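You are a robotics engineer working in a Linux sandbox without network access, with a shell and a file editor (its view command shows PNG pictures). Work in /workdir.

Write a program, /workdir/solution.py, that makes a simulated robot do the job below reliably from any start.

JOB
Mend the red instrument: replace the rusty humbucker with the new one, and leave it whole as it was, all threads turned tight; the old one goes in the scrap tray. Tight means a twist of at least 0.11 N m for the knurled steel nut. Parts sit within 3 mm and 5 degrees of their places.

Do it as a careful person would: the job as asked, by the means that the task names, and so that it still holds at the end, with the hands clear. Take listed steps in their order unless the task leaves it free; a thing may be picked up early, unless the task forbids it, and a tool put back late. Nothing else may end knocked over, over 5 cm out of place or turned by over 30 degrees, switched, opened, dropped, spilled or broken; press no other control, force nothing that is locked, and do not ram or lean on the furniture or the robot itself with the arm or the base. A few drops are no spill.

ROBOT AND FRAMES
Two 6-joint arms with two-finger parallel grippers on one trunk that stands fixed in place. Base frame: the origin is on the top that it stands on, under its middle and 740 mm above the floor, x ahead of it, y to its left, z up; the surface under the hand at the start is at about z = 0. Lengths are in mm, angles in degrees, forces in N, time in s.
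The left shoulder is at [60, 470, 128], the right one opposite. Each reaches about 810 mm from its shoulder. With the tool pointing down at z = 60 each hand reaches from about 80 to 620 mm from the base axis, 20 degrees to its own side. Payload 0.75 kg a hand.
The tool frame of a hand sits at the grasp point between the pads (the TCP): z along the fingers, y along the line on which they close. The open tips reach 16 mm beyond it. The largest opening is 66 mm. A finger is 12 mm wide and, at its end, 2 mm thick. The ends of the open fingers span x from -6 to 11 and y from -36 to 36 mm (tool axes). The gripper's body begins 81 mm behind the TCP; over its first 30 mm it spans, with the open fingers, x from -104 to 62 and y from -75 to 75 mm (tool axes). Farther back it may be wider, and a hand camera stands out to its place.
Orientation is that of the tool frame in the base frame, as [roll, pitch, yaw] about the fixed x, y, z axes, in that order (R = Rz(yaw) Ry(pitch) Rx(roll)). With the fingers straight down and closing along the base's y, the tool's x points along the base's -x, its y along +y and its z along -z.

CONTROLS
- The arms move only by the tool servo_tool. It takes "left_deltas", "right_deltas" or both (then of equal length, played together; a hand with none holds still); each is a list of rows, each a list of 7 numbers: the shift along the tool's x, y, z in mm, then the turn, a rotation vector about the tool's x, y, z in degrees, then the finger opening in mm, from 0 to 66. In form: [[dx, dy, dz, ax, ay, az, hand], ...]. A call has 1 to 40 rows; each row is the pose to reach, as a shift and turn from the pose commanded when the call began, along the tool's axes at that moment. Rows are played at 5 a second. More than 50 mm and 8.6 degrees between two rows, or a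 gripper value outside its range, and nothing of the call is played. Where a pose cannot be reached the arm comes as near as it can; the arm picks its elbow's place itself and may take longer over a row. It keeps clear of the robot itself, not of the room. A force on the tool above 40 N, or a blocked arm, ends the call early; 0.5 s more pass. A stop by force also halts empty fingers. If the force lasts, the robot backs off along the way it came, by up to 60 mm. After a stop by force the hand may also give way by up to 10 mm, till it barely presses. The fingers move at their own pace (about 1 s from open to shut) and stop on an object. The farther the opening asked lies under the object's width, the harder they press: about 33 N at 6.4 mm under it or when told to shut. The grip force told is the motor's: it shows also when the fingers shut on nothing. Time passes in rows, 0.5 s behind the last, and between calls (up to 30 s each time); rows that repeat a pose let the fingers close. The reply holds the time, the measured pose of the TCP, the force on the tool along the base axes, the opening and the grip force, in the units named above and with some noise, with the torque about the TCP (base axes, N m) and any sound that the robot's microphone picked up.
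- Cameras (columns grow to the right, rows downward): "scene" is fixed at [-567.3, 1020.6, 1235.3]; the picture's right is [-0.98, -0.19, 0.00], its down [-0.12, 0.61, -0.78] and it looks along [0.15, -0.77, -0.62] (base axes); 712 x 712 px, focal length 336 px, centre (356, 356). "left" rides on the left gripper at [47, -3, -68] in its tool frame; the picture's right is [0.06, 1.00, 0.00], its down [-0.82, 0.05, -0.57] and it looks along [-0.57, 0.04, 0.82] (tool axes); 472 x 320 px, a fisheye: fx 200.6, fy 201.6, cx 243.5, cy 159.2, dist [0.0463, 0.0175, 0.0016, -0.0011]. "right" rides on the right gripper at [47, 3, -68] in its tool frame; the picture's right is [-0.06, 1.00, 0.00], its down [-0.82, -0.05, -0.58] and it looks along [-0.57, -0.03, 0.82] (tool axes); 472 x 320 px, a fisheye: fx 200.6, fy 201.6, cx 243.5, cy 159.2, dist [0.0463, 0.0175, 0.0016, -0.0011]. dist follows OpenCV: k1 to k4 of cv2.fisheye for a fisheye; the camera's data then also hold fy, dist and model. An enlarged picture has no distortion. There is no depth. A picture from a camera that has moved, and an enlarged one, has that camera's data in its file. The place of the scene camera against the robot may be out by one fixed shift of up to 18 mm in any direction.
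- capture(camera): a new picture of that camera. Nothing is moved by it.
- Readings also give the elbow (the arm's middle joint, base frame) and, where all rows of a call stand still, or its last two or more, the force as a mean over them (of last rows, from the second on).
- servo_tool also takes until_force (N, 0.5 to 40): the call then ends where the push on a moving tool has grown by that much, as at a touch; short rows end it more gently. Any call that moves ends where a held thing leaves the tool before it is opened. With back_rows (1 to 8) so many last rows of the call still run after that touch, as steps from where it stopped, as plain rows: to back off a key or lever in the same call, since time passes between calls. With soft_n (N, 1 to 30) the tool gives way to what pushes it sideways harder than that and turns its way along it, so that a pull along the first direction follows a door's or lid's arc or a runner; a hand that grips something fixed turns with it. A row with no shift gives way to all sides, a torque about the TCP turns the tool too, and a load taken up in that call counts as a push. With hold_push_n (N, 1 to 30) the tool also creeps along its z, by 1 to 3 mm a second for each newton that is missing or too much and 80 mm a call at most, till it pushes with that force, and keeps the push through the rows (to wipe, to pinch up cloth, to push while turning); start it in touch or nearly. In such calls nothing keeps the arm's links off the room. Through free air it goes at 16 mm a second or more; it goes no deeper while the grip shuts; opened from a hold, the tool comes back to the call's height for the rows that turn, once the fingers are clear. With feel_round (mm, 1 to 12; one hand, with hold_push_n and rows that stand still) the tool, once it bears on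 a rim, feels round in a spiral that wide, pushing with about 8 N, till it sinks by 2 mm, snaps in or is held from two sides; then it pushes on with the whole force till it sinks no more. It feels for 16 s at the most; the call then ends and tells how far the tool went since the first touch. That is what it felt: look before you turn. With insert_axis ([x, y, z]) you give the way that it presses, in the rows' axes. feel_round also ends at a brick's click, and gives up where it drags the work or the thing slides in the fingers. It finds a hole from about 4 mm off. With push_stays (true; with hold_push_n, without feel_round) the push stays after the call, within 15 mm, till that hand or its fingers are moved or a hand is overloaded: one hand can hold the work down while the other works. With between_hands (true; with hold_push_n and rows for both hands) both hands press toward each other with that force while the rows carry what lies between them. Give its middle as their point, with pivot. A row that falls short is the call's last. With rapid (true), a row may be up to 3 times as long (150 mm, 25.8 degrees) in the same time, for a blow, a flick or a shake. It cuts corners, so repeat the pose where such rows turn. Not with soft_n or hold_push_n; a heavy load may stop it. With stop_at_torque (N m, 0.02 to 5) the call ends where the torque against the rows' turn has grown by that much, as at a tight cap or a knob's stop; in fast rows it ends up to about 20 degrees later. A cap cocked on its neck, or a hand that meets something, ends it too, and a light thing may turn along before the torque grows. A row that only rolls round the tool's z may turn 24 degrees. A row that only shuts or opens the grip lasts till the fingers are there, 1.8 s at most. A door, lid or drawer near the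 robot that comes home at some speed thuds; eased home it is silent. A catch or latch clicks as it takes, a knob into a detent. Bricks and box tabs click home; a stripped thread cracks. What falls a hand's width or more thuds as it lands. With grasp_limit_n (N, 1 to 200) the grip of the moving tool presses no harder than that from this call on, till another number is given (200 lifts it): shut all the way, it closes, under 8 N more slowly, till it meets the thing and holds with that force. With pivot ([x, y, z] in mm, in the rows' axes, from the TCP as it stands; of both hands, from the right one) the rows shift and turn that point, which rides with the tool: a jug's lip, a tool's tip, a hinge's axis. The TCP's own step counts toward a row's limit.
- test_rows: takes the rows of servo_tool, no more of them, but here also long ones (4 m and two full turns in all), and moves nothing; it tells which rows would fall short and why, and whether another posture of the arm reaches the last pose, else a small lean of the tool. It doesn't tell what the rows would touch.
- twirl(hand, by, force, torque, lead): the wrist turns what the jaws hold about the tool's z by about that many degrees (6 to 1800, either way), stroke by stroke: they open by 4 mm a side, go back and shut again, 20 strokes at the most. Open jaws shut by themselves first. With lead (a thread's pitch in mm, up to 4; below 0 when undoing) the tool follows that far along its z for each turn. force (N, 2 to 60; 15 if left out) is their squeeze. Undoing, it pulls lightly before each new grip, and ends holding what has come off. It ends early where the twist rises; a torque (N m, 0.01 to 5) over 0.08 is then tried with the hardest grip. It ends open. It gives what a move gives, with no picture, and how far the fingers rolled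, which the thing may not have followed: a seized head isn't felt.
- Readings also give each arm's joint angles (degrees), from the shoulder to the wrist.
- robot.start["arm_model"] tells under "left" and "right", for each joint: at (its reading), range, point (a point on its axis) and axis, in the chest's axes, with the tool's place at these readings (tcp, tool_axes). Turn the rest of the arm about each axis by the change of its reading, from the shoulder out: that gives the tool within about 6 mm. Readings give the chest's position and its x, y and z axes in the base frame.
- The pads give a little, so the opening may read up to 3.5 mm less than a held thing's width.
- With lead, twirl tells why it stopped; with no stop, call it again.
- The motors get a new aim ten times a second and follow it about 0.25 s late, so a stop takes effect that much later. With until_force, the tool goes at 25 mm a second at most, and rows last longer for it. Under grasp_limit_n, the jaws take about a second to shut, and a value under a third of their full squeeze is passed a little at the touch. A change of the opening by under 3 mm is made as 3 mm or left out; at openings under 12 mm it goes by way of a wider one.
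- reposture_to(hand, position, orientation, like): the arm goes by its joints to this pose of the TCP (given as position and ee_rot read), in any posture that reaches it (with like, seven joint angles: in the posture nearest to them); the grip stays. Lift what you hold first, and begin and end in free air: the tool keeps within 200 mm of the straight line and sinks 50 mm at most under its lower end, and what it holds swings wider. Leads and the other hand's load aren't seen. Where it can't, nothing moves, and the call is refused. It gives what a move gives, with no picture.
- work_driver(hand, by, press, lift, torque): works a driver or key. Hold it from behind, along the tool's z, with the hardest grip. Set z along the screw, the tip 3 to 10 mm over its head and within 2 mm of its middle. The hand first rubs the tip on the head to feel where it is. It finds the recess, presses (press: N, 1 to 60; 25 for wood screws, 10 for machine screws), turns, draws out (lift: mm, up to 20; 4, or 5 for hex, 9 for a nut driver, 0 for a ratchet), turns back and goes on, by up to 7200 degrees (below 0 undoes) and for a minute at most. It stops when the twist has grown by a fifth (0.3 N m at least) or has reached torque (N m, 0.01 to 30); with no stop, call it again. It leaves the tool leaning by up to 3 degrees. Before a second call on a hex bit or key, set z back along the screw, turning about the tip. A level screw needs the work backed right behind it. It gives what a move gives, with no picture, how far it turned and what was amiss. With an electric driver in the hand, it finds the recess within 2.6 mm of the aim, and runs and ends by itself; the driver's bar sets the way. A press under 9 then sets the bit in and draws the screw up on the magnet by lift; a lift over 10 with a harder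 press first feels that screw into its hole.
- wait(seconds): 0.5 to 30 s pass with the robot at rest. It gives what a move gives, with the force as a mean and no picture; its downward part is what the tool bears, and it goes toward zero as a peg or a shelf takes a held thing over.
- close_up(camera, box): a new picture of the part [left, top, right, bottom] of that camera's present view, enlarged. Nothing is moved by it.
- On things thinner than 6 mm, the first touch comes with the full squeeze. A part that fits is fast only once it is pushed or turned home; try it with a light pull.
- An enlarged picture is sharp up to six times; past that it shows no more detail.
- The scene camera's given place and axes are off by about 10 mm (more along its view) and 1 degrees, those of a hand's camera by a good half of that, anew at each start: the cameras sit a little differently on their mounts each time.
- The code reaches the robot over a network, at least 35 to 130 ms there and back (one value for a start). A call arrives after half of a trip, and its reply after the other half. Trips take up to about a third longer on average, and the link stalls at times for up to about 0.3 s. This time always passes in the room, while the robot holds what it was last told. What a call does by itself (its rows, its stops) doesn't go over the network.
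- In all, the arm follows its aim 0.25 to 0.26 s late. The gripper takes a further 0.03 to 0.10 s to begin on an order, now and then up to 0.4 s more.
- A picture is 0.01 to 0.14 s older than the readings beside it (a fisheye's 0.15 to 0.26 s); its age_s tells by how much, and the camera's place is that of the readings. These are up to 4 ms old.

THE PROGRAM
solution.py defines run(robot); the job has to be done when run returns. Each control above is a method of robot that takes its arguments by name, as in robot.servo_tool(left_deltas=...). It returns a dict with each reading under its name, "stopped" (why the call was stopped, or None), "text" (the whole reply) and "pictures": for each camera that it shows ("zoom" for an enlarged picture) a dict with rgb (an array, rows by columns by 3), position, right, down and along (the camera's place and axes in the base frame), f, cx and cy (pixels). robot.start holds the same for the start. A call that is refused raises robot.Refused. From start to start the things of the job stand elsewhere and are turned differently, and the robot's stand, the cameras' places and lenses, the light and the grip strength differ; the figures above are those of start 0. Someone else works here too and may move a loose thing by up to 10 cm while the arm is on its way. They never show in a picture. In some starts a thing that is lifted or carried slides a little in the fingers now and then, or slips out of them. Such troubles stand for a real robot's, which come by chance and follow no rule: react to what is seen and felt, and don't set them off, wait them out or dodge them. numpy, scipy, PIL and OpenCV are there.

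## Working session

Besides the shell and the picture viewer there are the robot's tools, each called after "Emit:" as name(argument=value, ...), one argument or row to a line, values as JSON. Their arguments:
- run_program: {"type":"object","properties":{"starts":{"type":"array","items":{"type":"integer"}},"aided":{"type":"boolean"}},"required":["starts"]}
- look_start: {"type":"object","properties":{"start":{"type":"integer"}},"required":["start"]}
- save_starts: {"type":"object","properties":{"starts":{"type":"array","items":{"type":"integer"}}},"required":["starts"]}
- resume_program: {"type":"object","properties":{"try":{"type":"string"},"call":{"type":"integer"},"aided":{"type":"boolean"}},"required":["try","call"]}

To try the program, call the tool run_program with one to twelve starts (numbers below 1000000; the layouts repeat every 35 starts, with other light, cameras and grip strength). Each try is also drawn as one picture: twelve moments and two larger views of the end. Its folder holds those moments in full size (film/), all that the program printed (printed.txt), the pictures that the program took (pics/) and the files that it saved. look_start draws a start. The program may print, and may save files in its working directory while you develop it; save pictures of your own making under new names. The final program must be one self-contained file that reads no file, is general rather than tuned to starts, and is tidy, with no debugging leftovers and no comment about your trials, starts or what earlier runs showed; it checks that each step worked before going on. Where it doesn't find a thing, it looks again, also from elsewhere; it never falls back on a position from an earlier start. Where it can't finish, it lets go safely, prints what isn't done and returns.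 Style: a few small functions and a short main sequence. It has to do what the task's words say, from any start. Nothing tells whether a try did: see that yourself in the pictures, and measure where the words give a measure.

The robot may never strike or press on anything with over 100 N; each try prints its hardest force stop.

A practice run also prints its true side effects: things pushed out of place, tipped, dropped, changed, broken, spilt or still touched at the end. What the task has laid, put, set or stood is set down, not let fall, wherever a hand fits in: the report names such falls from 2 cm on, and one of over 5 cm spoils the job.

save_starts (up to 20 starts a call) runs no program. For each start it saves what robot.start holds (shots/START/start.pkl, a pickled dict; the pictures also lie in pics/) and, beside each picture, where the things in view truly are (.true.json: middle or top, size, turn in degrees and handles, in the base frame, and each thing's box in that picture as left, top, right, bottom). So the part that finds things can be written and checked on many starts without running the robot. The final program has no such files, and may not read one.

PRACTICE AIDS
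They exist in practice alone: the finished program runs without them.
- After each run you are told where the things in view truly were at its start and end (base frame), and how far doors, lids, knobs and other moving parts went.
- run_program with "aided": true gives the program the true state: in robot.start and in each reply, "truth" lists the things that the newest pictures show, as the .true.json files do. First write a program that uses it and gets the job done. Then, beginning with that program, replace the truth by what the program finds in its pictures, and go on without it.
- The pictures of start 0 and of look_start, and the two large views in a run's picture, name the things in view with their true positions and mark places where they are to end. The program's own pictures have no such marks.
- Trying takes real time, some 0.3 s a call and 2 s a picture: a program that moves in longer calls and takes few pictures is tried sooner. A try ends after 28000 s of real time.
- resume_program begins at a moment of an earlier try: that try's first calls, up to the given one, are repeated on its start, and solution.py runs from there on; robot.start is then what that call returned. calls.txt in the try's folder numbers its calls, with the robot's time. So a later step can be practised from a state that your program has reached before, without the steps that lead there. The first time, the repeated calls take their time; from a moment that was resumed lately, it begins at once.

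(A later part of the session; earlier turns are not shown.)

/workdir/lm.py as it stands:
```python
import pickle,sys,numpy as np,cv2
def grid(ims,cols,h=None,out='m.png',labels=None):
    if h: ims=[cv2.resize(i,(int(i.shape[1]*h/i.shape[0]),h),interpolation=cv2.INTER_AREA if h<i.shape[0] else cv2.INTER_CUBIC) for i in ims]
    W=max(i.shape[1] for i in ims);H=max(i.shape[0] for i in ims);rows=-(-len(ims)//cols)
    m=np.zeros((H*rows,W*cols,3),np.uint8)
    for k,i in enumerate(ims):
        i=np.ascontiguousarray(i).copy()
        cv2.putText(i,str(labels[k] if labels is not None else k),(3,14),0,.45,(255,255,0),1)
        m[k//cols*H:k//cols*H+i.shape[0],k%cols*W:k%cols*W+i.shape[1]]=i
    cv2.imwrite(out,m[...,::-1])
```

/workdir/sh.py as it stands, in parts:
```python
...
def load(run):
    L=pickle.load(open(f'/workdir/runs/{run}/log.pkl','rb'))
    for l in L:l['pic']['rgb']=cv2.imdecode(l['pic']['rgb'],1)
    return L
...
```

View /workdir/m.png

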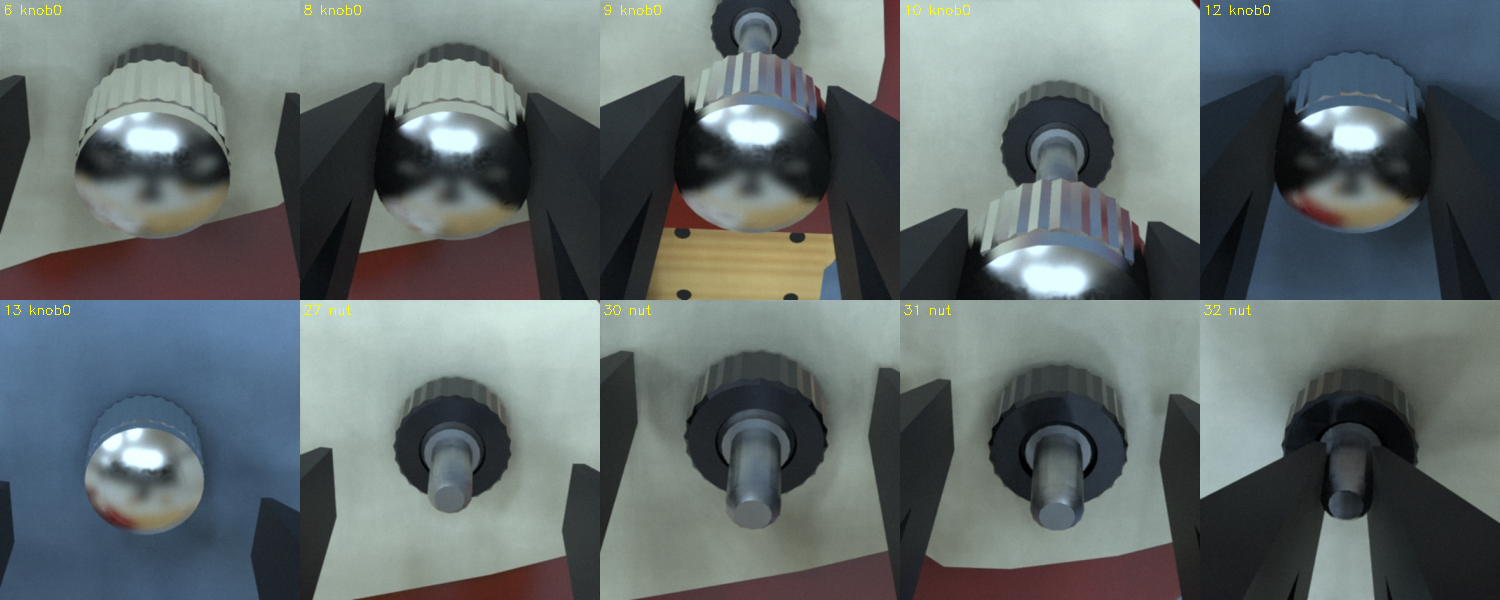

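```bash
cd /workdir && ls && cat build.sh && cat dev/a_geo.py
```

```text
__pycache__
b1.py
b2.py
b3.py
b4.py
b5.py
ba1.pkl
ba2.pkl
ba3.pkl
build.sh
dev
f1.pkl
f1.py
f1init.pkl
fitlib.py
geo.py
k1.py
k2.py
k3.py
k4.py
lay.py
lm.py
m.png
m2.png
mont.py
pics
r1.pkl
r1.py
runs
sh.py
shots
solution.py
start0
#!/bin/bash
cd /workdir; cat dev/a_geo.py dev/b_hand.py dev/c_model.py "$@" > solution.py; python3 -m py_compile solution.py
"""Replace the rusty humbucker of the red guitar body with the new one.

The arms' readings are off by millimetres and degrees, so every fine step is
aimed by fitting known outlines (fingers, plate, body, parts) to hand-camera
pictures. Poses are 4x4 matrices; lengths are mm and angles degrees.
"""
import cv2
import numpy as np
from numpy.linalg import inv, norm
from scipy.ndimage import gaussian_filter1d
from scipy.spatial.transform import Rotation


class Failed(Exception):
    """A step that could not be completed."""


# ---------------------------------------------------------------- geometry

def pose(R=np.eye(3), p=(0, 0, 0)):
    M = np.eye(4)
    M[:3, :3], M[:3, 3] = R, p
    return M


def shift(x=0.0, y=0.0, z=0.0):
    return pose(p=(x, y, z))


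def spin(x=0.0, y=0.0, z=0.0):
    return pose(Rotation.from_rotvec((x, y, z), degrees=True).as_matrix())


def rotvec(M):
    return Rotation.from_matrix(M[:3, :3]).as_rotvec(degrees=True)


def apply(M, X):
    return np.asarray(X, float) @ M[:3, :3].T + M[:3, 3]


def unit(v):
    return v / (norm(v, axis=-1, keepdims=True) + 1e-12)


def nudge(x, pivot):
    """The motion that turns by x[3:] about pivot and then shifts by x[:3]."""
    return shift(*(pivot + x[:3])) @ spin(*x[3:]) @ shift(*-pivot)


def offset(A, B):
    """Shift and turn, along the common frame's axes, that lead from pose A to pose B."""
    return np.r_[B[:3, 3] - A[:3, 3], rotvec(B @ inv(A))]


def moved(A, x):
    return nudge(np.asarray(x, float), A[:3, 3]) @ A


def heading(M):
    return np.degrees(np.arctan2(M[1, 1], M[0, 1])) - 90


def wrap(angle, period=360):
    return (angle + period / 2) % period - period / 2


def ramp(v, zero, one):
    return np.clip((v - zero) / (one - zero), 0, 1)


def down(point, yaw=0.0):
    """Tool pose with the fingers straight down; at yaw 0 the camera looks along +x."""
    return shift(*point) @ spin(z=yaw) @ spin(y=180)


# ---------------------------------------------------------------- fitting outlines to pictures

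def camera_pose(pic):
    axes = np.c_[pic["right"], pic["down"], pic["along"]]
    return pose(Rotation.from_matrix(axes).as_matrix(), pic["position"])


def pixels(lens, v):
    """Where points, given in the camera's frame, lie in its picture."""
    if "dist" not in lens:
        return v[..., :2] / np.maximum(v[..., 2:], 1) * lens["f"] + (lens["cx"], lens["cy"])
    angle = np.arctan2(norm(v[..., :2], axis=-1), v[..., 2])[..., None]
    bent = angle * np.polyval([*lens["dist"][::-1], 1], angle ** 2)
    return unit(v[..., :2]) * bent * (lens["f"], lens["fy"]) + (lens["cx"], lens["cy"])


class View:
    """A picture with the pose of its camera and a mask of what the hand hides."""

    def __init__(self, pic, camera):
        self.lens, self.camera = pic, camera
        self.rgb = pic["rgb"].astype(np.float32)
        self.hidden = np.zeros(self.rgb.shape[:2], np.uint8)

    def project(self, X):
        return pixels(self.lens, apply(inv(self.camera), X))

    def hide(self, X, margin=4):
        hull = cv2.convexHull(self.project(X).clip(-9999, 9999).astype(np.int32))
        cv2.fillConvexPoly(self.hidden, hull, 1)
        cv2.polylines(self.hidden, [hull], True, 1, 2 * margin)

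    def shows(self, X):
        uv = self.project(X)
        inside = ((uv > 3) & (uv < np.array(self.hidden.shape[::-1]) - 4)).all(-1)
        inside &= apply(inv(self.camera), X)[..., 2] > 20
        u, v = np.moveaxis(np.where(inside[..., None], uv, 0).astype(int), -1, 0)
        return inside & (self.hidden[v, u] == 0)

    def colours(self, X):
        """Colours at a 2-D array of points; black where they are not shown."""
        rgb = cv2.remap(self.rgb, self.project(X).astype(np.float32), None, cv2.INTER_LINEAR)
        return rgb * self.shows(X)[..., None]


def colour_steps(rgb, uv, normal, reach, tone):
    """Offsets and weights of the four likeliest edges along each normal."""
    step = 0.5 if reach < 10 else 1.0
    s = np.arange(-reach - 4, reach + 4.01, step)
    line = (uv[:, None] + normal[:, None] * s[:, None]).astype(np.float32)
    side = (normal[:, None, ::-1] * (1, -1)).astype(np.float32)
    profile = sum(cv2.remap(rgb, line + k * side, None, cv2.INTER_LINEAR, borderMode=cv2.BORDER_REPLICATE)
                  for k in (-1, 0, 1)) / 3
    slope = norm(gaussian_filter1d(profile, 0.8 / step, axis=1, order=1), axis=2) / step
    m = int(3 / step)
    a, b, c = slope[:, m - 1:-m - 1], slope[:, m:-m], slope[:, m + 1:1 - m]
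    weight = ((b > a) & (b >= c)) * ramp(b, 2, 8) * tone(profile[:, :-2 * m], profile[:, 2 * m:])
    place = s[m:-m] + step * np.clip(0.5 * (a - c) / np.minimum(a - 2 * b + c, -1e-6), -0.5, 0.5)
    best = np.argsort(-weight * (1 + b / 200), 1)[:, :4]
    return np.take_along_axis(place, best, 1), np.take_along_axis(weight, best, 1)


def measure(views, model, M, pivot, reach):
    """Edges near the model's outline, and how they move with the model's pose."""
    found = [(np.zeros((0, 6)), np.zeros((0, 4)), np.zeros((0, 4)))]
    for view in views:
        for X, along, tone in model(apply(inv(M), view.camera[:3, 3]), view):
            X, along = apply(M, X), along @ M[:3, :3].T
            shown = view.shows(X)
            if not shown.any():
                continue
            X, along = X[shown], along[shown]
            v, uv = apply(inv(view.camera), X), view.project(X)
            normal = unit(view.project(X + 0.05 * along) - uv)[:, ::-1] * (-1, 1)
            g = np.c_[normal, -(normal * v[:, :2]).sum(1) / v[:, 2]] * view.lens["f"] / v[:, 2:]
            g = g @ view.camera[:3, :3].T
            found.append((np.c_[g, np.radians(np.cross(X - pivot, g))],
                          *colour_steps(view.rgb, uv, normal, reach, tone)))
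    return [np.concatenate(part) for part in zip(*found)]


def fit(views, model, M, pivot, sigma, reach):
    """Adjust the model's pose M until its outline lies on the pictures' edges.

    model(eye, view) lists edges as (points, directions, tone), with the inside
    on their left; sigma is the doubt about M (shift, turn about pivot) and reach
    the first search range in pixels. Returns the pose and the share of the
    visible outline that was matched.
    """
    pivot, total = np.asarray(pivot, float), np.zeros(6)
    prior = np.diag(1 / np.square(sigma))
    rng = np.random.default_rng(0)
    for reach in [r for r in (80, 50, 25, 12, 5) if r <= reach] + [2]:
        J, place, weight = measure(views, model, nudge(total, pivot) @ M, pivot + total[:3], reach)
        if len(J) < 20:
            return M, 0.0
        spread = inv(prior + J.T @ J / len(J) / (reach / 4) ** 2)
        x = rng.multivariate_normal(np.zeros(6), spread, 40 if reach > 2 else 1)
        x[0] = 0
        for width in np.geomspace(reach / 4, max(reach / 10, 0.4), 10):
            miss = place - (x @ J.T)[..., None]
            share = weight * np.exp(-0.5 * (miss / width) ** 2)
            support = share.sum(2) + 0.05
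            share /= support[..., None] * (3 * width) ** 2
            pull = (share * miss).sum(2) @ J - (total + x) @ prior
            x += np.linalg.solve((J.T * share.sum(2)[:, None]) @ J + prior, pull[..., None])[..., 0]
        best = np.argmax(np.log(support).sum(1) / 9 - 0.5 * ((total + x) ** 2 @ prior).sum(1))
        total += x[best]
    return nudge(total, pivot) @ M, ((abs(miss[best]) < 1.2) & (weight > 0.2)).any(1).mean()


def polyline(P, spacing, closed=True, trim=0.0):
    """Sample points and directions along a line through the points P."""
    P = np.asarray(P, float)
    X, along = [], []
    for a, b in zip(P, np.roll(P, -1, 0) if closed else P[1:]):
        d, length = unit(b - a), norm(b - a) - 2 * trim
        n = max(round(length / spacing), 1)
        X += [a + d * (trim + length * (k + 0.5) / n) for k in range(n)]
        along += [d] * n
    return np.array(X), np.array(along)


def at_height(P, z):
    return np.c_[P, np.full(len(P), z)]


def circle(centre, radius, n=36):
    a = np.linspace(0, 2 * np.pi, n, endpoint=False)
    return centre + radius * np.c_[np.cos(a), np.sin(a), 0 * a], np.c_[-np.sin(a), np.cos(a), 0 * a]


# Tones: how well the colours inside and outside of an edge suit it.

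def dark_tone(a, b):
    return ramp(a.max(-1), 95, 65) * ramp(b.max(-1) - a.max(-1), 8, 30)


def creamy(c):
    r, g, b = np.moveaxis(c + 1, -1, 0)
    return ramp(g / r, 0.8, 0.88) * ramp(g, 60, 90) * ramp(g / b, 0.9, 0.96)


def reddish(c):
    return ramp(c[..., 0] / (c[..., 1:].max(-1) + 8), 1.25, 1.7)


def cream_tone(a, b):
    return creamy(a) * (0.3 + 0.7 * ramp(a[..., 1] - b[..., 1], 10, 40))
```

```bash
cd /workdir && cat dev/b_hand.py dev/c_model.py dev/z_debug.py dev/t1.py sh.py
```

```text
# ---------------------------------------------------------------- the hands

TIP = 16.0                                          # fingertips beyond the TCP
FINGER = np.array([[11.74, 10.53, -4], [7.7, 1.47, 16.6], [7.84, -0.06, 16],
                   [-1.97, -0.12, 15.9], [-9.25, 1.9, -4]])   # as the hand's camera sees it
PLAY = np.array([0.18, 0.7, 0.4, 0.17, 0.25, 0.2])  # how far friction holds each joint back
JOINTS = [0, 1, 3, 4, 5, 6]


def finger_lines(gap):
    line = FINGER + (0, gap / 2, 0)
    return line, (line * (1, -1, 1))[::-1]


def fingers_model(eye, view):
    return [(*polyline(line, 0.8, closed=False, trim=0.6), dark_tone) for line in finger_lines(view.gap)]


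class Hand:
    """One arm. Its pose is the reading, corrected by what its camera saw last."""

    def __init__(self, robot, side):
        self.robot, self.side = robot, side
        start = robot.start
        arm = start["arm_model"][side]
        chest = pose(np.array(start["chest axes"]).T, start["chest position"])
        self.rest = np.array(arm["at"])[JOINTS]
        self.limits = np.array(arm["range"])[JOINTS]
        self.pivots = apply(chest, arm["point"])[JOINTS]
        self.axes = unit(np.array(arm["axis"])[JOINTS]) @ chest[:3, :3].T
        self.tool = chest @ pose(Rotation.from_matrix(np.array(arm["tool_axes"]).T).as_matrix(), arm["tcp"])
        self.note(start)
        self.lens = start["pictures"][side]
        self.mount = inv(self.read) @ camera_pose(self.lens)   # the camera as the robot reports it
        self.eye = self.mount                                  # the camera as it really sits
        self.error = np.zeros(6)                               # true pose minus reading
        self.doubt = 1.0                                       # 0 just after a fix, 1 with none
        self.lag = np.zeros(6)                                 # commanded minus measured joints
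        self.opening = 66.0

    def note(self, reply):
        get = lambda name: reply[f"{self.side}_{name}"]
        self.reply = reply
        self.read = pose(Rotation.from_euler("xyz", get("ee_rot"), degrees=True).as_matrix(), get("position"))
        self.joints = np.array(get("joint angles"))[JOINTS]
        self.gap = get("finger_gap")

    @property
    def pose(self):
        return moved(self.read, self.error)

    def reading_for(self, goal):
        return pose(spin(*-self.error[3:])[:3, :3] @ goal[:3, :3], goal[:3, 3] - self.error[:3])

    def forward(self, q):
        """Tool pose and Jacobian at the joint angles q."""
        M, axes, pivots = np.eye(4), [], []
        for axis, pivot, angle in zip(self.axes, self.pivots, q - self.rest):
            axes.append(M[:3, :3] @ axis)
            pivots.append(apply(M, pivot))
            M = M @ nudge(np.r_[0, 0, 0, axis * angle], pivot)
        M = M @ self.tool
        return M, np.r_[np.radians(np.cross(axes, M[:3, 3] - pivots)).T, np.transpose(axes)]

    def solve(self, read, q=None):
        """Joint angles that give this reading, or None where it is out of reach."""
        q = np.array(self.joints if q is None else q, float)
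        for _ in range(40):
            M, J = self.forward(q)
            step = np.linalg.lstsq(J, offset(M, read), rcond=1e-6)[0]
            q += step / max(1, abs(step).max() / 12)
            if abs(step).max() < 1e-3:
                return q if ((q > self.limits[:, 0] + 1) & (q < self.limits[:, 1] - 1)).all() else None
        return None

    def call(self, name, **options):
        """Run a control that leaves the commanded pose near the measured one."""
        before = self.read
        self.note(getattr(self.robot, name)(**options))
        self.travelled(before)
        self.lag = np.zeros(6)
        return self.reply

    def travelled(self, before):
        way = offset(before, self.read)
        self.doubt = min(1.0, self.doubt + norm(way[:3]) / 300 + norm(way[3:]) / 900)

    def rows(self, rows, **options):
        return self.call("servo_tool", **{f"{self.side}_deltas": np.array(rows, float).tolist()}, **options)

    def move(self, goal, opening=None, pace=30.0, free=True):
        """One straight move, with each joint's friction allowed for."""
        self.opening = self.opening if opening is None else opening
        before, target = self.read, self.reading_for(goal)
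        way = offset(before, target)
        q0 = self.solve(before)
        q1 = self.solve(target)
        near = self.solve(moved(target, -way * min(1, 5 / (norm(way) + 1e-9))), q1)
        if q0 is None or q1 is None or near is None:
            raise Failed(f"the {self.side} hand cannot reach {goal[:3, 3].round()}")
        lag = np.where(abs(q1 - near) > 0.06, PLAY * np.sign(q1 - near), self.lag.clip(-PLAY, PLAY))
        begin, end = self.forward(q0 + self.lag)[0], self.forward(q1 + lag)[0]
        lead = offset(target, end) if norm(way[:3]) < 60 else np.zeros(6)
        first = moved(before, lead) if norm(way[:3]) < 60 else begin
        way = offset(first, end)
        n = min(int(np.ceil(max(norm(way[:3]) / pace, norm(way[3:]) / 7, 1))), 39)
        steps = [inv(begin) @ moved(first, way * min(k / n, 1)) for k in range(1, n + 2)]
        self.rows([[*M[:3, 3], *rotvec(M), self.opening] for M in steps])
        reached = self.solve(self.read)
        if reached is not None and not self.reply["stopped"]:
            self.lag = q1 + lag - reached
            if free:
                self.lag = self.lag.clip(-1.6 * PLAY, 1.6 * PLAY)
        return offset(self.pose, goal)

    def reach(self, goal, opening=None, pace=30.0, within=(0.5, 1.2), tries=8):
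        """Move, and correct until the fingertips lie within (sideways, height) of the goal."""
        for _ in range(tries):
            self.move(goal, opening, pace)
            miss = apply(goal, (0, 0, TIP)) - apply(self.pose, (0, 0, TIP))
            if norm(miss[:2]) < within[0] and abs(miss[2]) < within[1]:
                return True
        return False

    def grip(self, opening, **options):
        self.opening, lag = opening, self.lag
        self.rows([[0] * 6 + [opening]] * 2, **options)
        self.lag = lag
        return self.gap

    def look(self, points=None, margin=12):
        """A sharp picture of these points, or the whole fisheye picture."""
        if points is None:
            pic = self.robot.capture(camera=self.side)["pictures"][self.side]
        else:
            uv = pixels(self.lens, apply(inv(self.pose @ self.eye), points))
            size = np.array(self.lens["rgb"].shape[1::-1])
            middle = np.array([self.lens["cx"], self.lens["cy"]])
            low = np.clip(uv.min(0) - margin, np.maximum(middle - (135, 160), 0), size - 40)
            high = np.clip(uv.max(0) + margin, low + 30, np.minimum(middle + (135, 110), size))
            pic = self.robot.close_up(camera=self.side, box=[int(v) for v in (*low, *high)])["pictures"]["zoom"]
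        view = View(pic, self.pose @ self.eye)
        view.gap = self.gap
        for line in finger_lines(self.gap):
            roots = line[[0, -1]] + 2.2 * (line[[0, -1]] - line[[1, -2]])
            view.hide(apply(self.pose, np.r_[line, roots]))
        return view

    def calibrate(self):
        """Find how the camera really sits, from the fingers at two openings."""
        views = []
        for opening in (24.0, 66.0):
            self.grip(opening)
            views.append(self.look(apply(self.pose, np.concatenate(finger_lines(self.gap))), 30))
            views[-1].camera = self.mount
            views[-1].hidden[:] = 0
        M, share = fit(views, fingers_model, np.eye(4), self.mount[:3, 3], (6, 5, 6, 0.5, 0.5, 0.5), 80)
        self.eye = inv(M) @ self.mount
        return share > 0.6

    def fix(self, model, M, points):
        """Correct the hand's pose by a picture of a model that is known to stand at M."""
        view = self.look(apply(M, points))
        sigma = np.r_[[1 + 9 * self.doubt] * 3, [0.4 + 4 * self.doubt] * 3]
        seen, share = fit([view], model, M, self.pose[:3, 3], sigma, 12 + 60 * self.doubt)
        if share > 0.6:
            self.error = offset(self.read, M @ inv(seen) @ self.pose)
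            self.doubt = 0.0
        return share > 0.6


# ---------------------------------------------------------------- the instrument
# Its frame has the origin on the bench under the humbucker, x toward the thumb
# rest and y toward the neck pocket.

PLATE_TOP = 52.0
PLATE = at_height([
    (92.47, -24.3), (93.43, -20.49), (93.03, -8.72), (90.6, 12.72), (88.74, 22.36), (88.1, 24.22), (87.08, 25.9), (85.83, 27.43), (84.14, 28.46), (78.86, 31.05), (75.14, 32.3), (65.72, 35.05), (54.19, 37.39), (44.4, 38.02), (22.82, 38.3), (-14.47, 38.37), (-35.97, 40.27), (-37.91, 40.64), (-44.76, 44.51), (-45.87, 46.15), (-52.93, 60.17), (-61.22, 86.36), (-67.12, 100.92), (-68.35, 102.46), (-69.78, 103.82), (-71.43, 104.86), (-73.32, 105.35), (-75.29, 105.25), (-81.17, 105.49), (-85.07, 105.07), (-96.65, 102.98), (-100.44, 101.96), (-107.84, 99.32), (-109.41, 98.12), (-111.98, 95.15), (-113.48, 91.52), (-117.38, 80.42), (-122.93, 59.56), (-126.38, 44.25), (-127.44, 34.5), (-127.47, 14.88), (-126.69, -14.54), (-125.68, -30.21), (-124.72, -34.02), (-123.98, -35.85), (-119.47, -39.67), (-113.97, -41.79), (-110.24, -43.02), (-100.57, -44.66), (-88.8, -45.15), (-49.56, -45.47), (15.19, -45.52), (54.43, -44.92), (66.15, -43.72), (68.03, -43.15), (77.03, -39.22), (78.68, -38.16), (86.17, -31.81), (87.58, -30.44), (91.44, -25.99)], PLATE_TOP)
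POSTS = np.array([(-89.0, 78.0), (-96.0, 28.0), (-100.0, -20.0)])
PLATE_EDGES = (*polyline(PLATE, 2.0), cream_tone)


def plate_model(eye, view):
    return [PLATE_EDGES]


# ---------------------------------------------------------------- DEV ONLY
import pickle
np.set_printoptions(precision=2, suppress=True, linewidth=200)
LOG = []
_fit, _move, _look = fit, Hand.move, Hand.look
def fit(views, model, M, pivot, sigma, reach):
    out = _fit(views, model, M, pivot, sigma, reach)
    d = out[0] @ inv(M); pv = np.asarray(pivot, float)
    print(f'   fit {getattr(model, "__name__", "?")} #{[getattr(v, "id", -1) for v in views]} share {out[1]:.2f} d', apply(d, pv) - pv, rotvec(d))
    for v in views:
        if hasattr(v, 'id'):
            LOG[v.id]['fits'].append(dict(name=getattr(model, '__name__', '?'), M0=M, M=out[0], share=out[1], camera=v.camera, pivot=pv, sigma=sigma, reach=reach, hidden=np.packbits(v.hidden),
                                          edges=[apply(out[0], e[0]) for e in model(apply(inv(out[0]), v.camera[:3, 3]), v)]))
    return out
def move(self, goal, *a, **k):
    out = _move(self, goal, *a, **k)
    print(f'  {self.side[0]} move {goal[:3, 3].round(1)} miss {out[:3].round(1)} {out[3:].round(1)} F {self.reply[self.side + "_ft_force"]} gap {self.gap} t {self.reply["time_s"]}', self.reply['stopped'] or '')
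    return out
def look(self, *a, **k):
    v = _look(self, *a, **k); v.id = len(LOG)
    LOG.append(dict(side=self.side, pic=v.lens, camera=v.camera, read=self.read, pose=self.pose, eye=self.eye, gap=self.gap, fits=[], tag=TAG[0], truth=self.reply.get('truth')))
    return v
Hand.move, Hand.look = move, look
TAG = ['']
def tag(t): TAG[0] = t; print('==', t)
def extra(reply):
    return ' | '.join(l for l in reply['text'].split('\n') if not l.startswith(('left_', 'right_', 'chest', 'time_s', 'left joints', 'right joints')))
_run = run
def run(robot):
    try:
        _run(robot)
    finally:
        for l in LOG:
            l['pic'] = dict(l['pic']); l['pic']['rgb'] = cv2.imencode('.png', l['pic']['rgb'])[1]
        pickle.dump(LOG, open('log.pkl', 'wb'))
def run(robot):
    L, R = Hand(robot, 'left'), Hand(robot, 'right')
    G = shift(366, -13, 0)
    R.move(down((300, -300, 250)))
    L.move(down((230, 150, 200)))
    print(L.calibrate(), offset(L.mount, L.eye))
    L.move(down((335, 10, 165)))
    L.fix(plate_model, G, PLATE)
    for k, post in enumerate(POSTS[:2]):
        tag(f'knob{k}')
        at = lambda z: G @ down((*post, z + TIP))
        L.move(at(100), 36); L.fix(plate_model, G, PLATE)
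        L.reach(at(86)); L.fix(plate_model, G, PLATE)
        L.reach(at(66), pace=6); L.fix(plate_model, G, PLATE)
        L.look(apply(G, [(*post, 70)]), 45)
        print('gap', L.grip(0)); L.fix(plate_model, G, PLATE)
        L.look(apply(G, [(*post, 70)]), 45)
        for z in (70, 74, 78, 82, 86, 100):
            L.move(at(z), pace=4, free=False); print(extra(L.reply))
        L.look(apply(L.pose, [(0, 0, 10)]), 45)
        L.look(apply(G, [(*post, 65)]), 35)
        spot = lambda z: down((190, 130 + 45 * k, z + TIP))
        L.move(spot(100)); L.reach(spot(20)); L.look()
        for z in (12, 8, 5, 3, 1, -1):
            L.move(spot(z), pace=4, free=False)
        L.look(apply(L.pose, [(0, 0, 10)]), 45)
        L.grip(36); L.move(spot(30)); L.look(apply(spot(0), [(0, 0, 10)]), 45); L.move(spot(100))
    post = POSTS[0]
    tag('nut')
    at = lambda z: G @ down((*post, z + TIP))
    L.move(at(100), 30); L.fix(plate_model, G, PLATE)
    L.reach(at(75)); L.fix(plate_model, G, PLATE)
    L.look(apply(G, [(*post, 62)]), 40)
    L.reach(at(62), pace=6); L.fix(plate_model, G, PLATE)
    L.reach(at(54), pace=4); L.fix(plate_model, G, PLATE)
    L.look(apply(G, [(*post, 62)]), 40)
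    for i in range(3):
        r = L.call('twirl', hand='left', by=-720, force=30, lead=-1.0); print(extra(r), L.gap, L.pose[:3, 3], heading(L.pose))
        L.look(apply(G, [(*post, 62)]), 40)
        if L.gap < 19: break
"""show logged views: sh.py RUN id id ... [-c cols] [-H h]"""
import sys,pickle,cv2,numpy as np,argparse
from lm import grid
exec(open('/workdir/dev/a_geo.py').read())
def load(run):
    L=pickle.load(open(f'/workdir/runs/{run}/log.pkl','rb'))
    for l in L:l['pic']['rgb']=cv2.imdecode(l['pic']['rgb'],1)
    return L
def overlay(l,fits=True):
    im=l['pic']['rgb'].copy()
    for f,col in zip(l['fits'] if fits else [],[(0,255,0),(255,0,255),(0,255,255),(255,128,0)]*5):
        v=View(l['pic'],f['camera'])
        for X in f['edges']:
            for a in v.project(X)[v.shows(X)]: cv2.circle(im,tuple((a*16).round().astype(int)),12,col,-1,cv2.LINE_AA,4)
    return im
if __name__=='__main__':
    p=argparse.ArgumentParser();p.add_argument('run');p.add_argument('ids',nargs='*',type=int);p.add_argument('-c',type=int,default=4);p.add_argument('-H',type=int,default=330);p.add_argument('-n',action='store_true');a=p.parse_args()
    L=load(a.run);ids=a.ids or range(len(L))
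    grid([overlay(L[i],not a.n) for i in ids],a.c,a.H,labels=[f'{i} {L[i]["tag"]}' for i in ids])
```

```bash
cd /workdir && ls runs runs/012_start3 runs/012_start3/pics | head -120; cat runs/012_start3/calls.txt | tail -20; cat lm.py; cat shots/0/pics/000_left.true.json | head -c 3000
```

```text
runs:
002_start1
004_start1
005_start3
006_start3
007_start3
008_start3
009_start14
009_start3
010_start0
010_start11
010_start2
010_start5
010_start8
010_start9
011_start3
012_start3

runs/012_start3:
calls.txt
film
film.png
log.pkl
pics
printed.txt
solution.py

runs/012_start3/pics:
000_left.json
000_left.png
000_right.json
000_right.png
000_scene.json
000_scene.png
004_zoom.json
004_zoom.png
007_zoom.json
007_zoom.png
009_zoom.json
009_zoom.png
011_zoom.json
011_zoom.png
017_zoom.json
017_zoom.png
025_zoom.json
025_zoom.png
026_zoom.json
026_zoom.png
029_zoom.json
029_zoom.png
030_zoom.json
030_zoom.png
038_zoom.json
038_zoom.png
039_zoom.json
039_zoom.png
044_left.json
044_left.png
052_zoom.json
052_zoom.png
055_zoom.json
055_zoom.png
059_zoom.json
059_zoom.png
069_zoom.json
069_zoom.png
080_zoom.json
080_zoom.png
081_zoom.json
081_zoom.png
083_zoom.json
083_zoom.png
084_zoom.json
084_zoom.png
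093_zoom.json
093_zoom.png
094_zoom.json
094_zoom.png
106_left.json
106_left.png
114_zoom.json
114_zoom.png
117_zoom.json
117_zoom.png
121_zoom.json
121_zoom.png
131_zoom.json
131_zoom.png
132_zoom.json
132_zoom.png
143_zoom.json
143_zoom.png
153_zoom.json
153_zoom.png
154_zoom.json
154_zoom.png
157_zoom.json
157_zoom.png
160_zoom.json
160_zoom.png
118 110.8 s servo_tool
119 111.8 s servo_tool
120 112.8 s servo_tool
121 113.8 s servo_tool
122 114.8 s servo_tool
123 115.0 s close_up
124 116.4 s servo_tool
125 117.6 s servo_tool
126 118.6 s servo_tool
127 119.6 s servo_tool
128 120.6 s servo_tool
129 121.6 s servo_tool
130 122.6 s servo_tool
131 123.6 s servo_tool
132 123.7 s close_up
133 123.8 s close_up
134 193.8 s twirl
135 193.9 s close_up
136 263.5 s twirl
137 263.6 s close_up
import pickle,sys,numpy as np,cv2
def grid(ims,cols,h=None,out='m.png',labels=None):
    if h: ims=[cv2.resize(i,(int(i.shape[1]*h/i.shape[0]),h),interpolation=cv2.INTER_AREA if h<i.shape[0] else cv2.INTER_CUBIC) for i in ims]
    W=max(i.shape[1] for i in ims);H=max(i.shape[0] for i in ims);rows=-(-len(ims)//cols)
    m=np.zeros((H*rows,W*cols,3),np.uint8)
    for k,i in enumerate(ims):
        i=np.ascontiguousarray(i).copy()
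        cv2.putText(i,str(labels[k] if labels is not None else k),(3,14),0,.45,(255,255,0),1)
        m[k//cols*H:k//cols*H+i.shape[0],k%cols*W:k%cols*W+i.shape[1]]=i
    cv2.imwrite(out,m[...,::-1])
{"time_s": 0.0, "things": [{"name": "new humbucker", "centre": [169.0, -265.0, 14.0], "size": [38.0, 86.0, 27.0], "yaw": 145.0, "tilt": 0, "foot_top_z": [0.0, 27.0]}, {"name": "scratch plate", "centre": [349.0, 17.0, 58.0], "size": [151.0, 221.0, 16.0], "yaw": -90.0, "tilt": 0, "foot_top_z": [50.0, 67.0], "box": [-3, -11, 66, 127]}, {"name": "knurled steel nut", "centre": [277.0, 65.0, 56.0], "size": [18.0, 17.0, 8.0], "yaw": -90.0, "tilt": 0, "foot_top_z": [52.0, 60.0], "box": [15, 16, 27, 34]}, {"name": "dome knob", "centre": [277.0, 65.0, 71.0], "size": [21.0, 20.0, 18.0], "yaw": -90.0, "tilt": 0, "foot_top_z": [62.0, 80.0], "box": [15, 20, 22, 33]}, {"name": "rusty humbucker", "centre": [366.0, -13.0, 50.0], "size": [38.0, 86.0, 27.0], "yaw": -90.0, "tilt": 0, "foot_top_z": [36.0, 63.0], "box": [0, 52, 32, 102]}, {"name": "scrap tray", "top": [319.0, -349.0, 4.0], "size": [124.0, 124.0], "yaw": -81.0}, {"name": "bass neck", "centre": [415.0, 566.0, 13.0], "size": [698.0, 84.0, 26.0], "yaw": -90.0, "tilt": 0, "foot_top_z": [0.0, 26.0], "box": [95, 70, 486, 143]}, {"name": "scrap tray", "centre": [319.0, -349.0, 15.0], "size": [130.0, 130.0, 30.0], "yaw": -81.0, "tilt": 0, "foot_top_z": [0.0, 30.0]}, {"name": "bass tuner", "centre": [204.0, 440.0, 28.0], "size": [78.0, 30.0, 57.0], "yaw": -88.0, "tilt": 0, "foot_top_z": [0.0, 57.0], "box": [213, -89, 281, -57]}, {"name": "bass tuner", "centre": [201.0, 555.0, 28.0], "size": [78.0, 30.0, 57.0], "yaw": -94.0, "tilt": 0, "foot_top_z": [0.0, 57.0], "box": [300, -86, 393, -35]}, {"name": "bass tuner", "centre": [202.0, 325.0, 28.0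], "size": [78.0, 30.0, 57.0], "yaw": -92.0, "tilt": 0, "foot_top_z": [0.0, 57.0], "box": [126, -87, 195, -44]}, {"name": "folded teal t-shirt", "centre": [324.0, -648.0, 31.0], "size": [189.0, 229.0, 21.0], "yaw": -89.0, "tilt": 0, "foot_top_z": [18.0, 43.0]}, {"name": "folded teal t-shirt", "centre": [327.0, -644.0, 10.0], "size": [189.0, 229.0, 21.0], "yaw": -91.0, "tilt": 0, "foot_top_z": [-2.0, 22.0]}, {"name": "bass tuner", "centre": [204.0, 670.0, 28.0], "size": [78.0, 30.0, 57.0], "yaw": -87.0, "tilt": 0, "foot_top_z": [0.0, 57.0], "box": [374, -69, 459, -3]}, {"name": "leaflet", "centre": [606.0, 757.0, 133.0], "size": [420.0, 193.0, 265.0], "yaw": -90.0, "tilt": 0, "foot_top_z": [0.0, 265.0], "box": [274, 145, 491, 357]}, {"name": "leaflet", "centre": [616.0, -102.0, 133.0], "size": [420.0, 193.0, 265.0], "yaw": -93.0, "tilt": 0, "foot_top_z": [0.0, 265.0], "box": [-4, 121, 116, 307]}]}
```

View /workdir/start0/pics/000_scene.png

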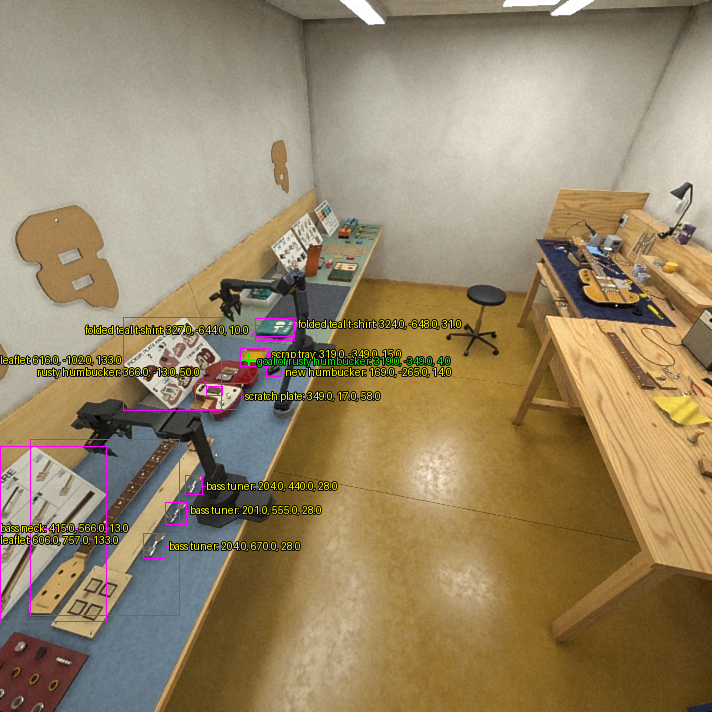

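```bash
cd /workdir && python3 -c "
exec(open('sh.py').read().split('if __name__')[0])
L=load('012_start3')
for i,l in enumerate(L): print(i,l['tag'],l['pose'][:3,3].round(1),l['gap'],l['pic']['f'])
"; python3 sh.py 012_start3 2 6 10 25 28 29 30 31 -c 4 -H 400 -n
```

```text
0  [228.8 149.8 199.8] 24.5 476.0
1  [228.5 150.3 200. ] 66.0 294.0
2  [335.5   9.9 164.2] 66.0 352.6
3 knob0 [275.5  64.9 112.8] 36.0 338.0
4 knob0 [277.   65.  102.1] 36.0 324.0
5 knob0 [276.6  64.9  81. ] 36.0 333.1
6 knob0 [276.7  65.1  81.4] 36.0 1016.3
7 knob0 [277.3  65.   80.7] 20.1 329.5
8 knob0 [277.6  65.1  80.8] 20.1 1014.9
9 knob0 [277.4  65.3 113.9] 20.1 1016.3
10 knob0 [277.4  65.3 113.9] 20.1 1278.2
11 knob0 [189.8 130.1  35.7] 20.1 200.6
12 knob0 [190.4 129.7  19.6] 20.1 1016.3
13 knob0 [190.2 128.1  49.6] 36.0 985.6
14 knob1 [269.2  14.5 119.5] 36.0 349.6
15 knob1 [270.1  14.3 102.8] 36.0 311.7
16 knob1 [269.6  15.1  80.9] 36.0 276.7
17 knob1 [269.6  15.   81. ] 36.0 1016.3
18 knob1 [269.6  15.6  82.2] 20.1 279.4
19 knob1 [269.7  15.4  82. ] 20.1 1014.9
20 knob1 [269.9  14.6 111. ] 20.1 1016.3
21 knob1 [269.9  14.6 111. ] 20.1 1288.7
22 knob1 [189.9 175.7  35. ] 20.1 200.6
23 knob1 [189.9 176.1  20.6] 20.1 1016.3
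24 knob1 [188.  177.5  50.8] 36.0 986.8
25 nut [277.   65.1 119.9] 29.9 342.6
26 nut [277.3  65.5  91.9] 29.9 324.2
27 nut [277.4  65.3  91.9] 29.9 1130.7
28 nut [276.3  64.5  79.7] 29.9 335.0
29 nut [276.5  64.8  70.5] 29.9 340.5
30 nut [276.5  64.8  70.2] 29.9 1153.9
31 nut [276.8  65.6  73.9] 26.9 1147.2
32 nut [276.3  59.6  79. ] 5.8 1133.9
```

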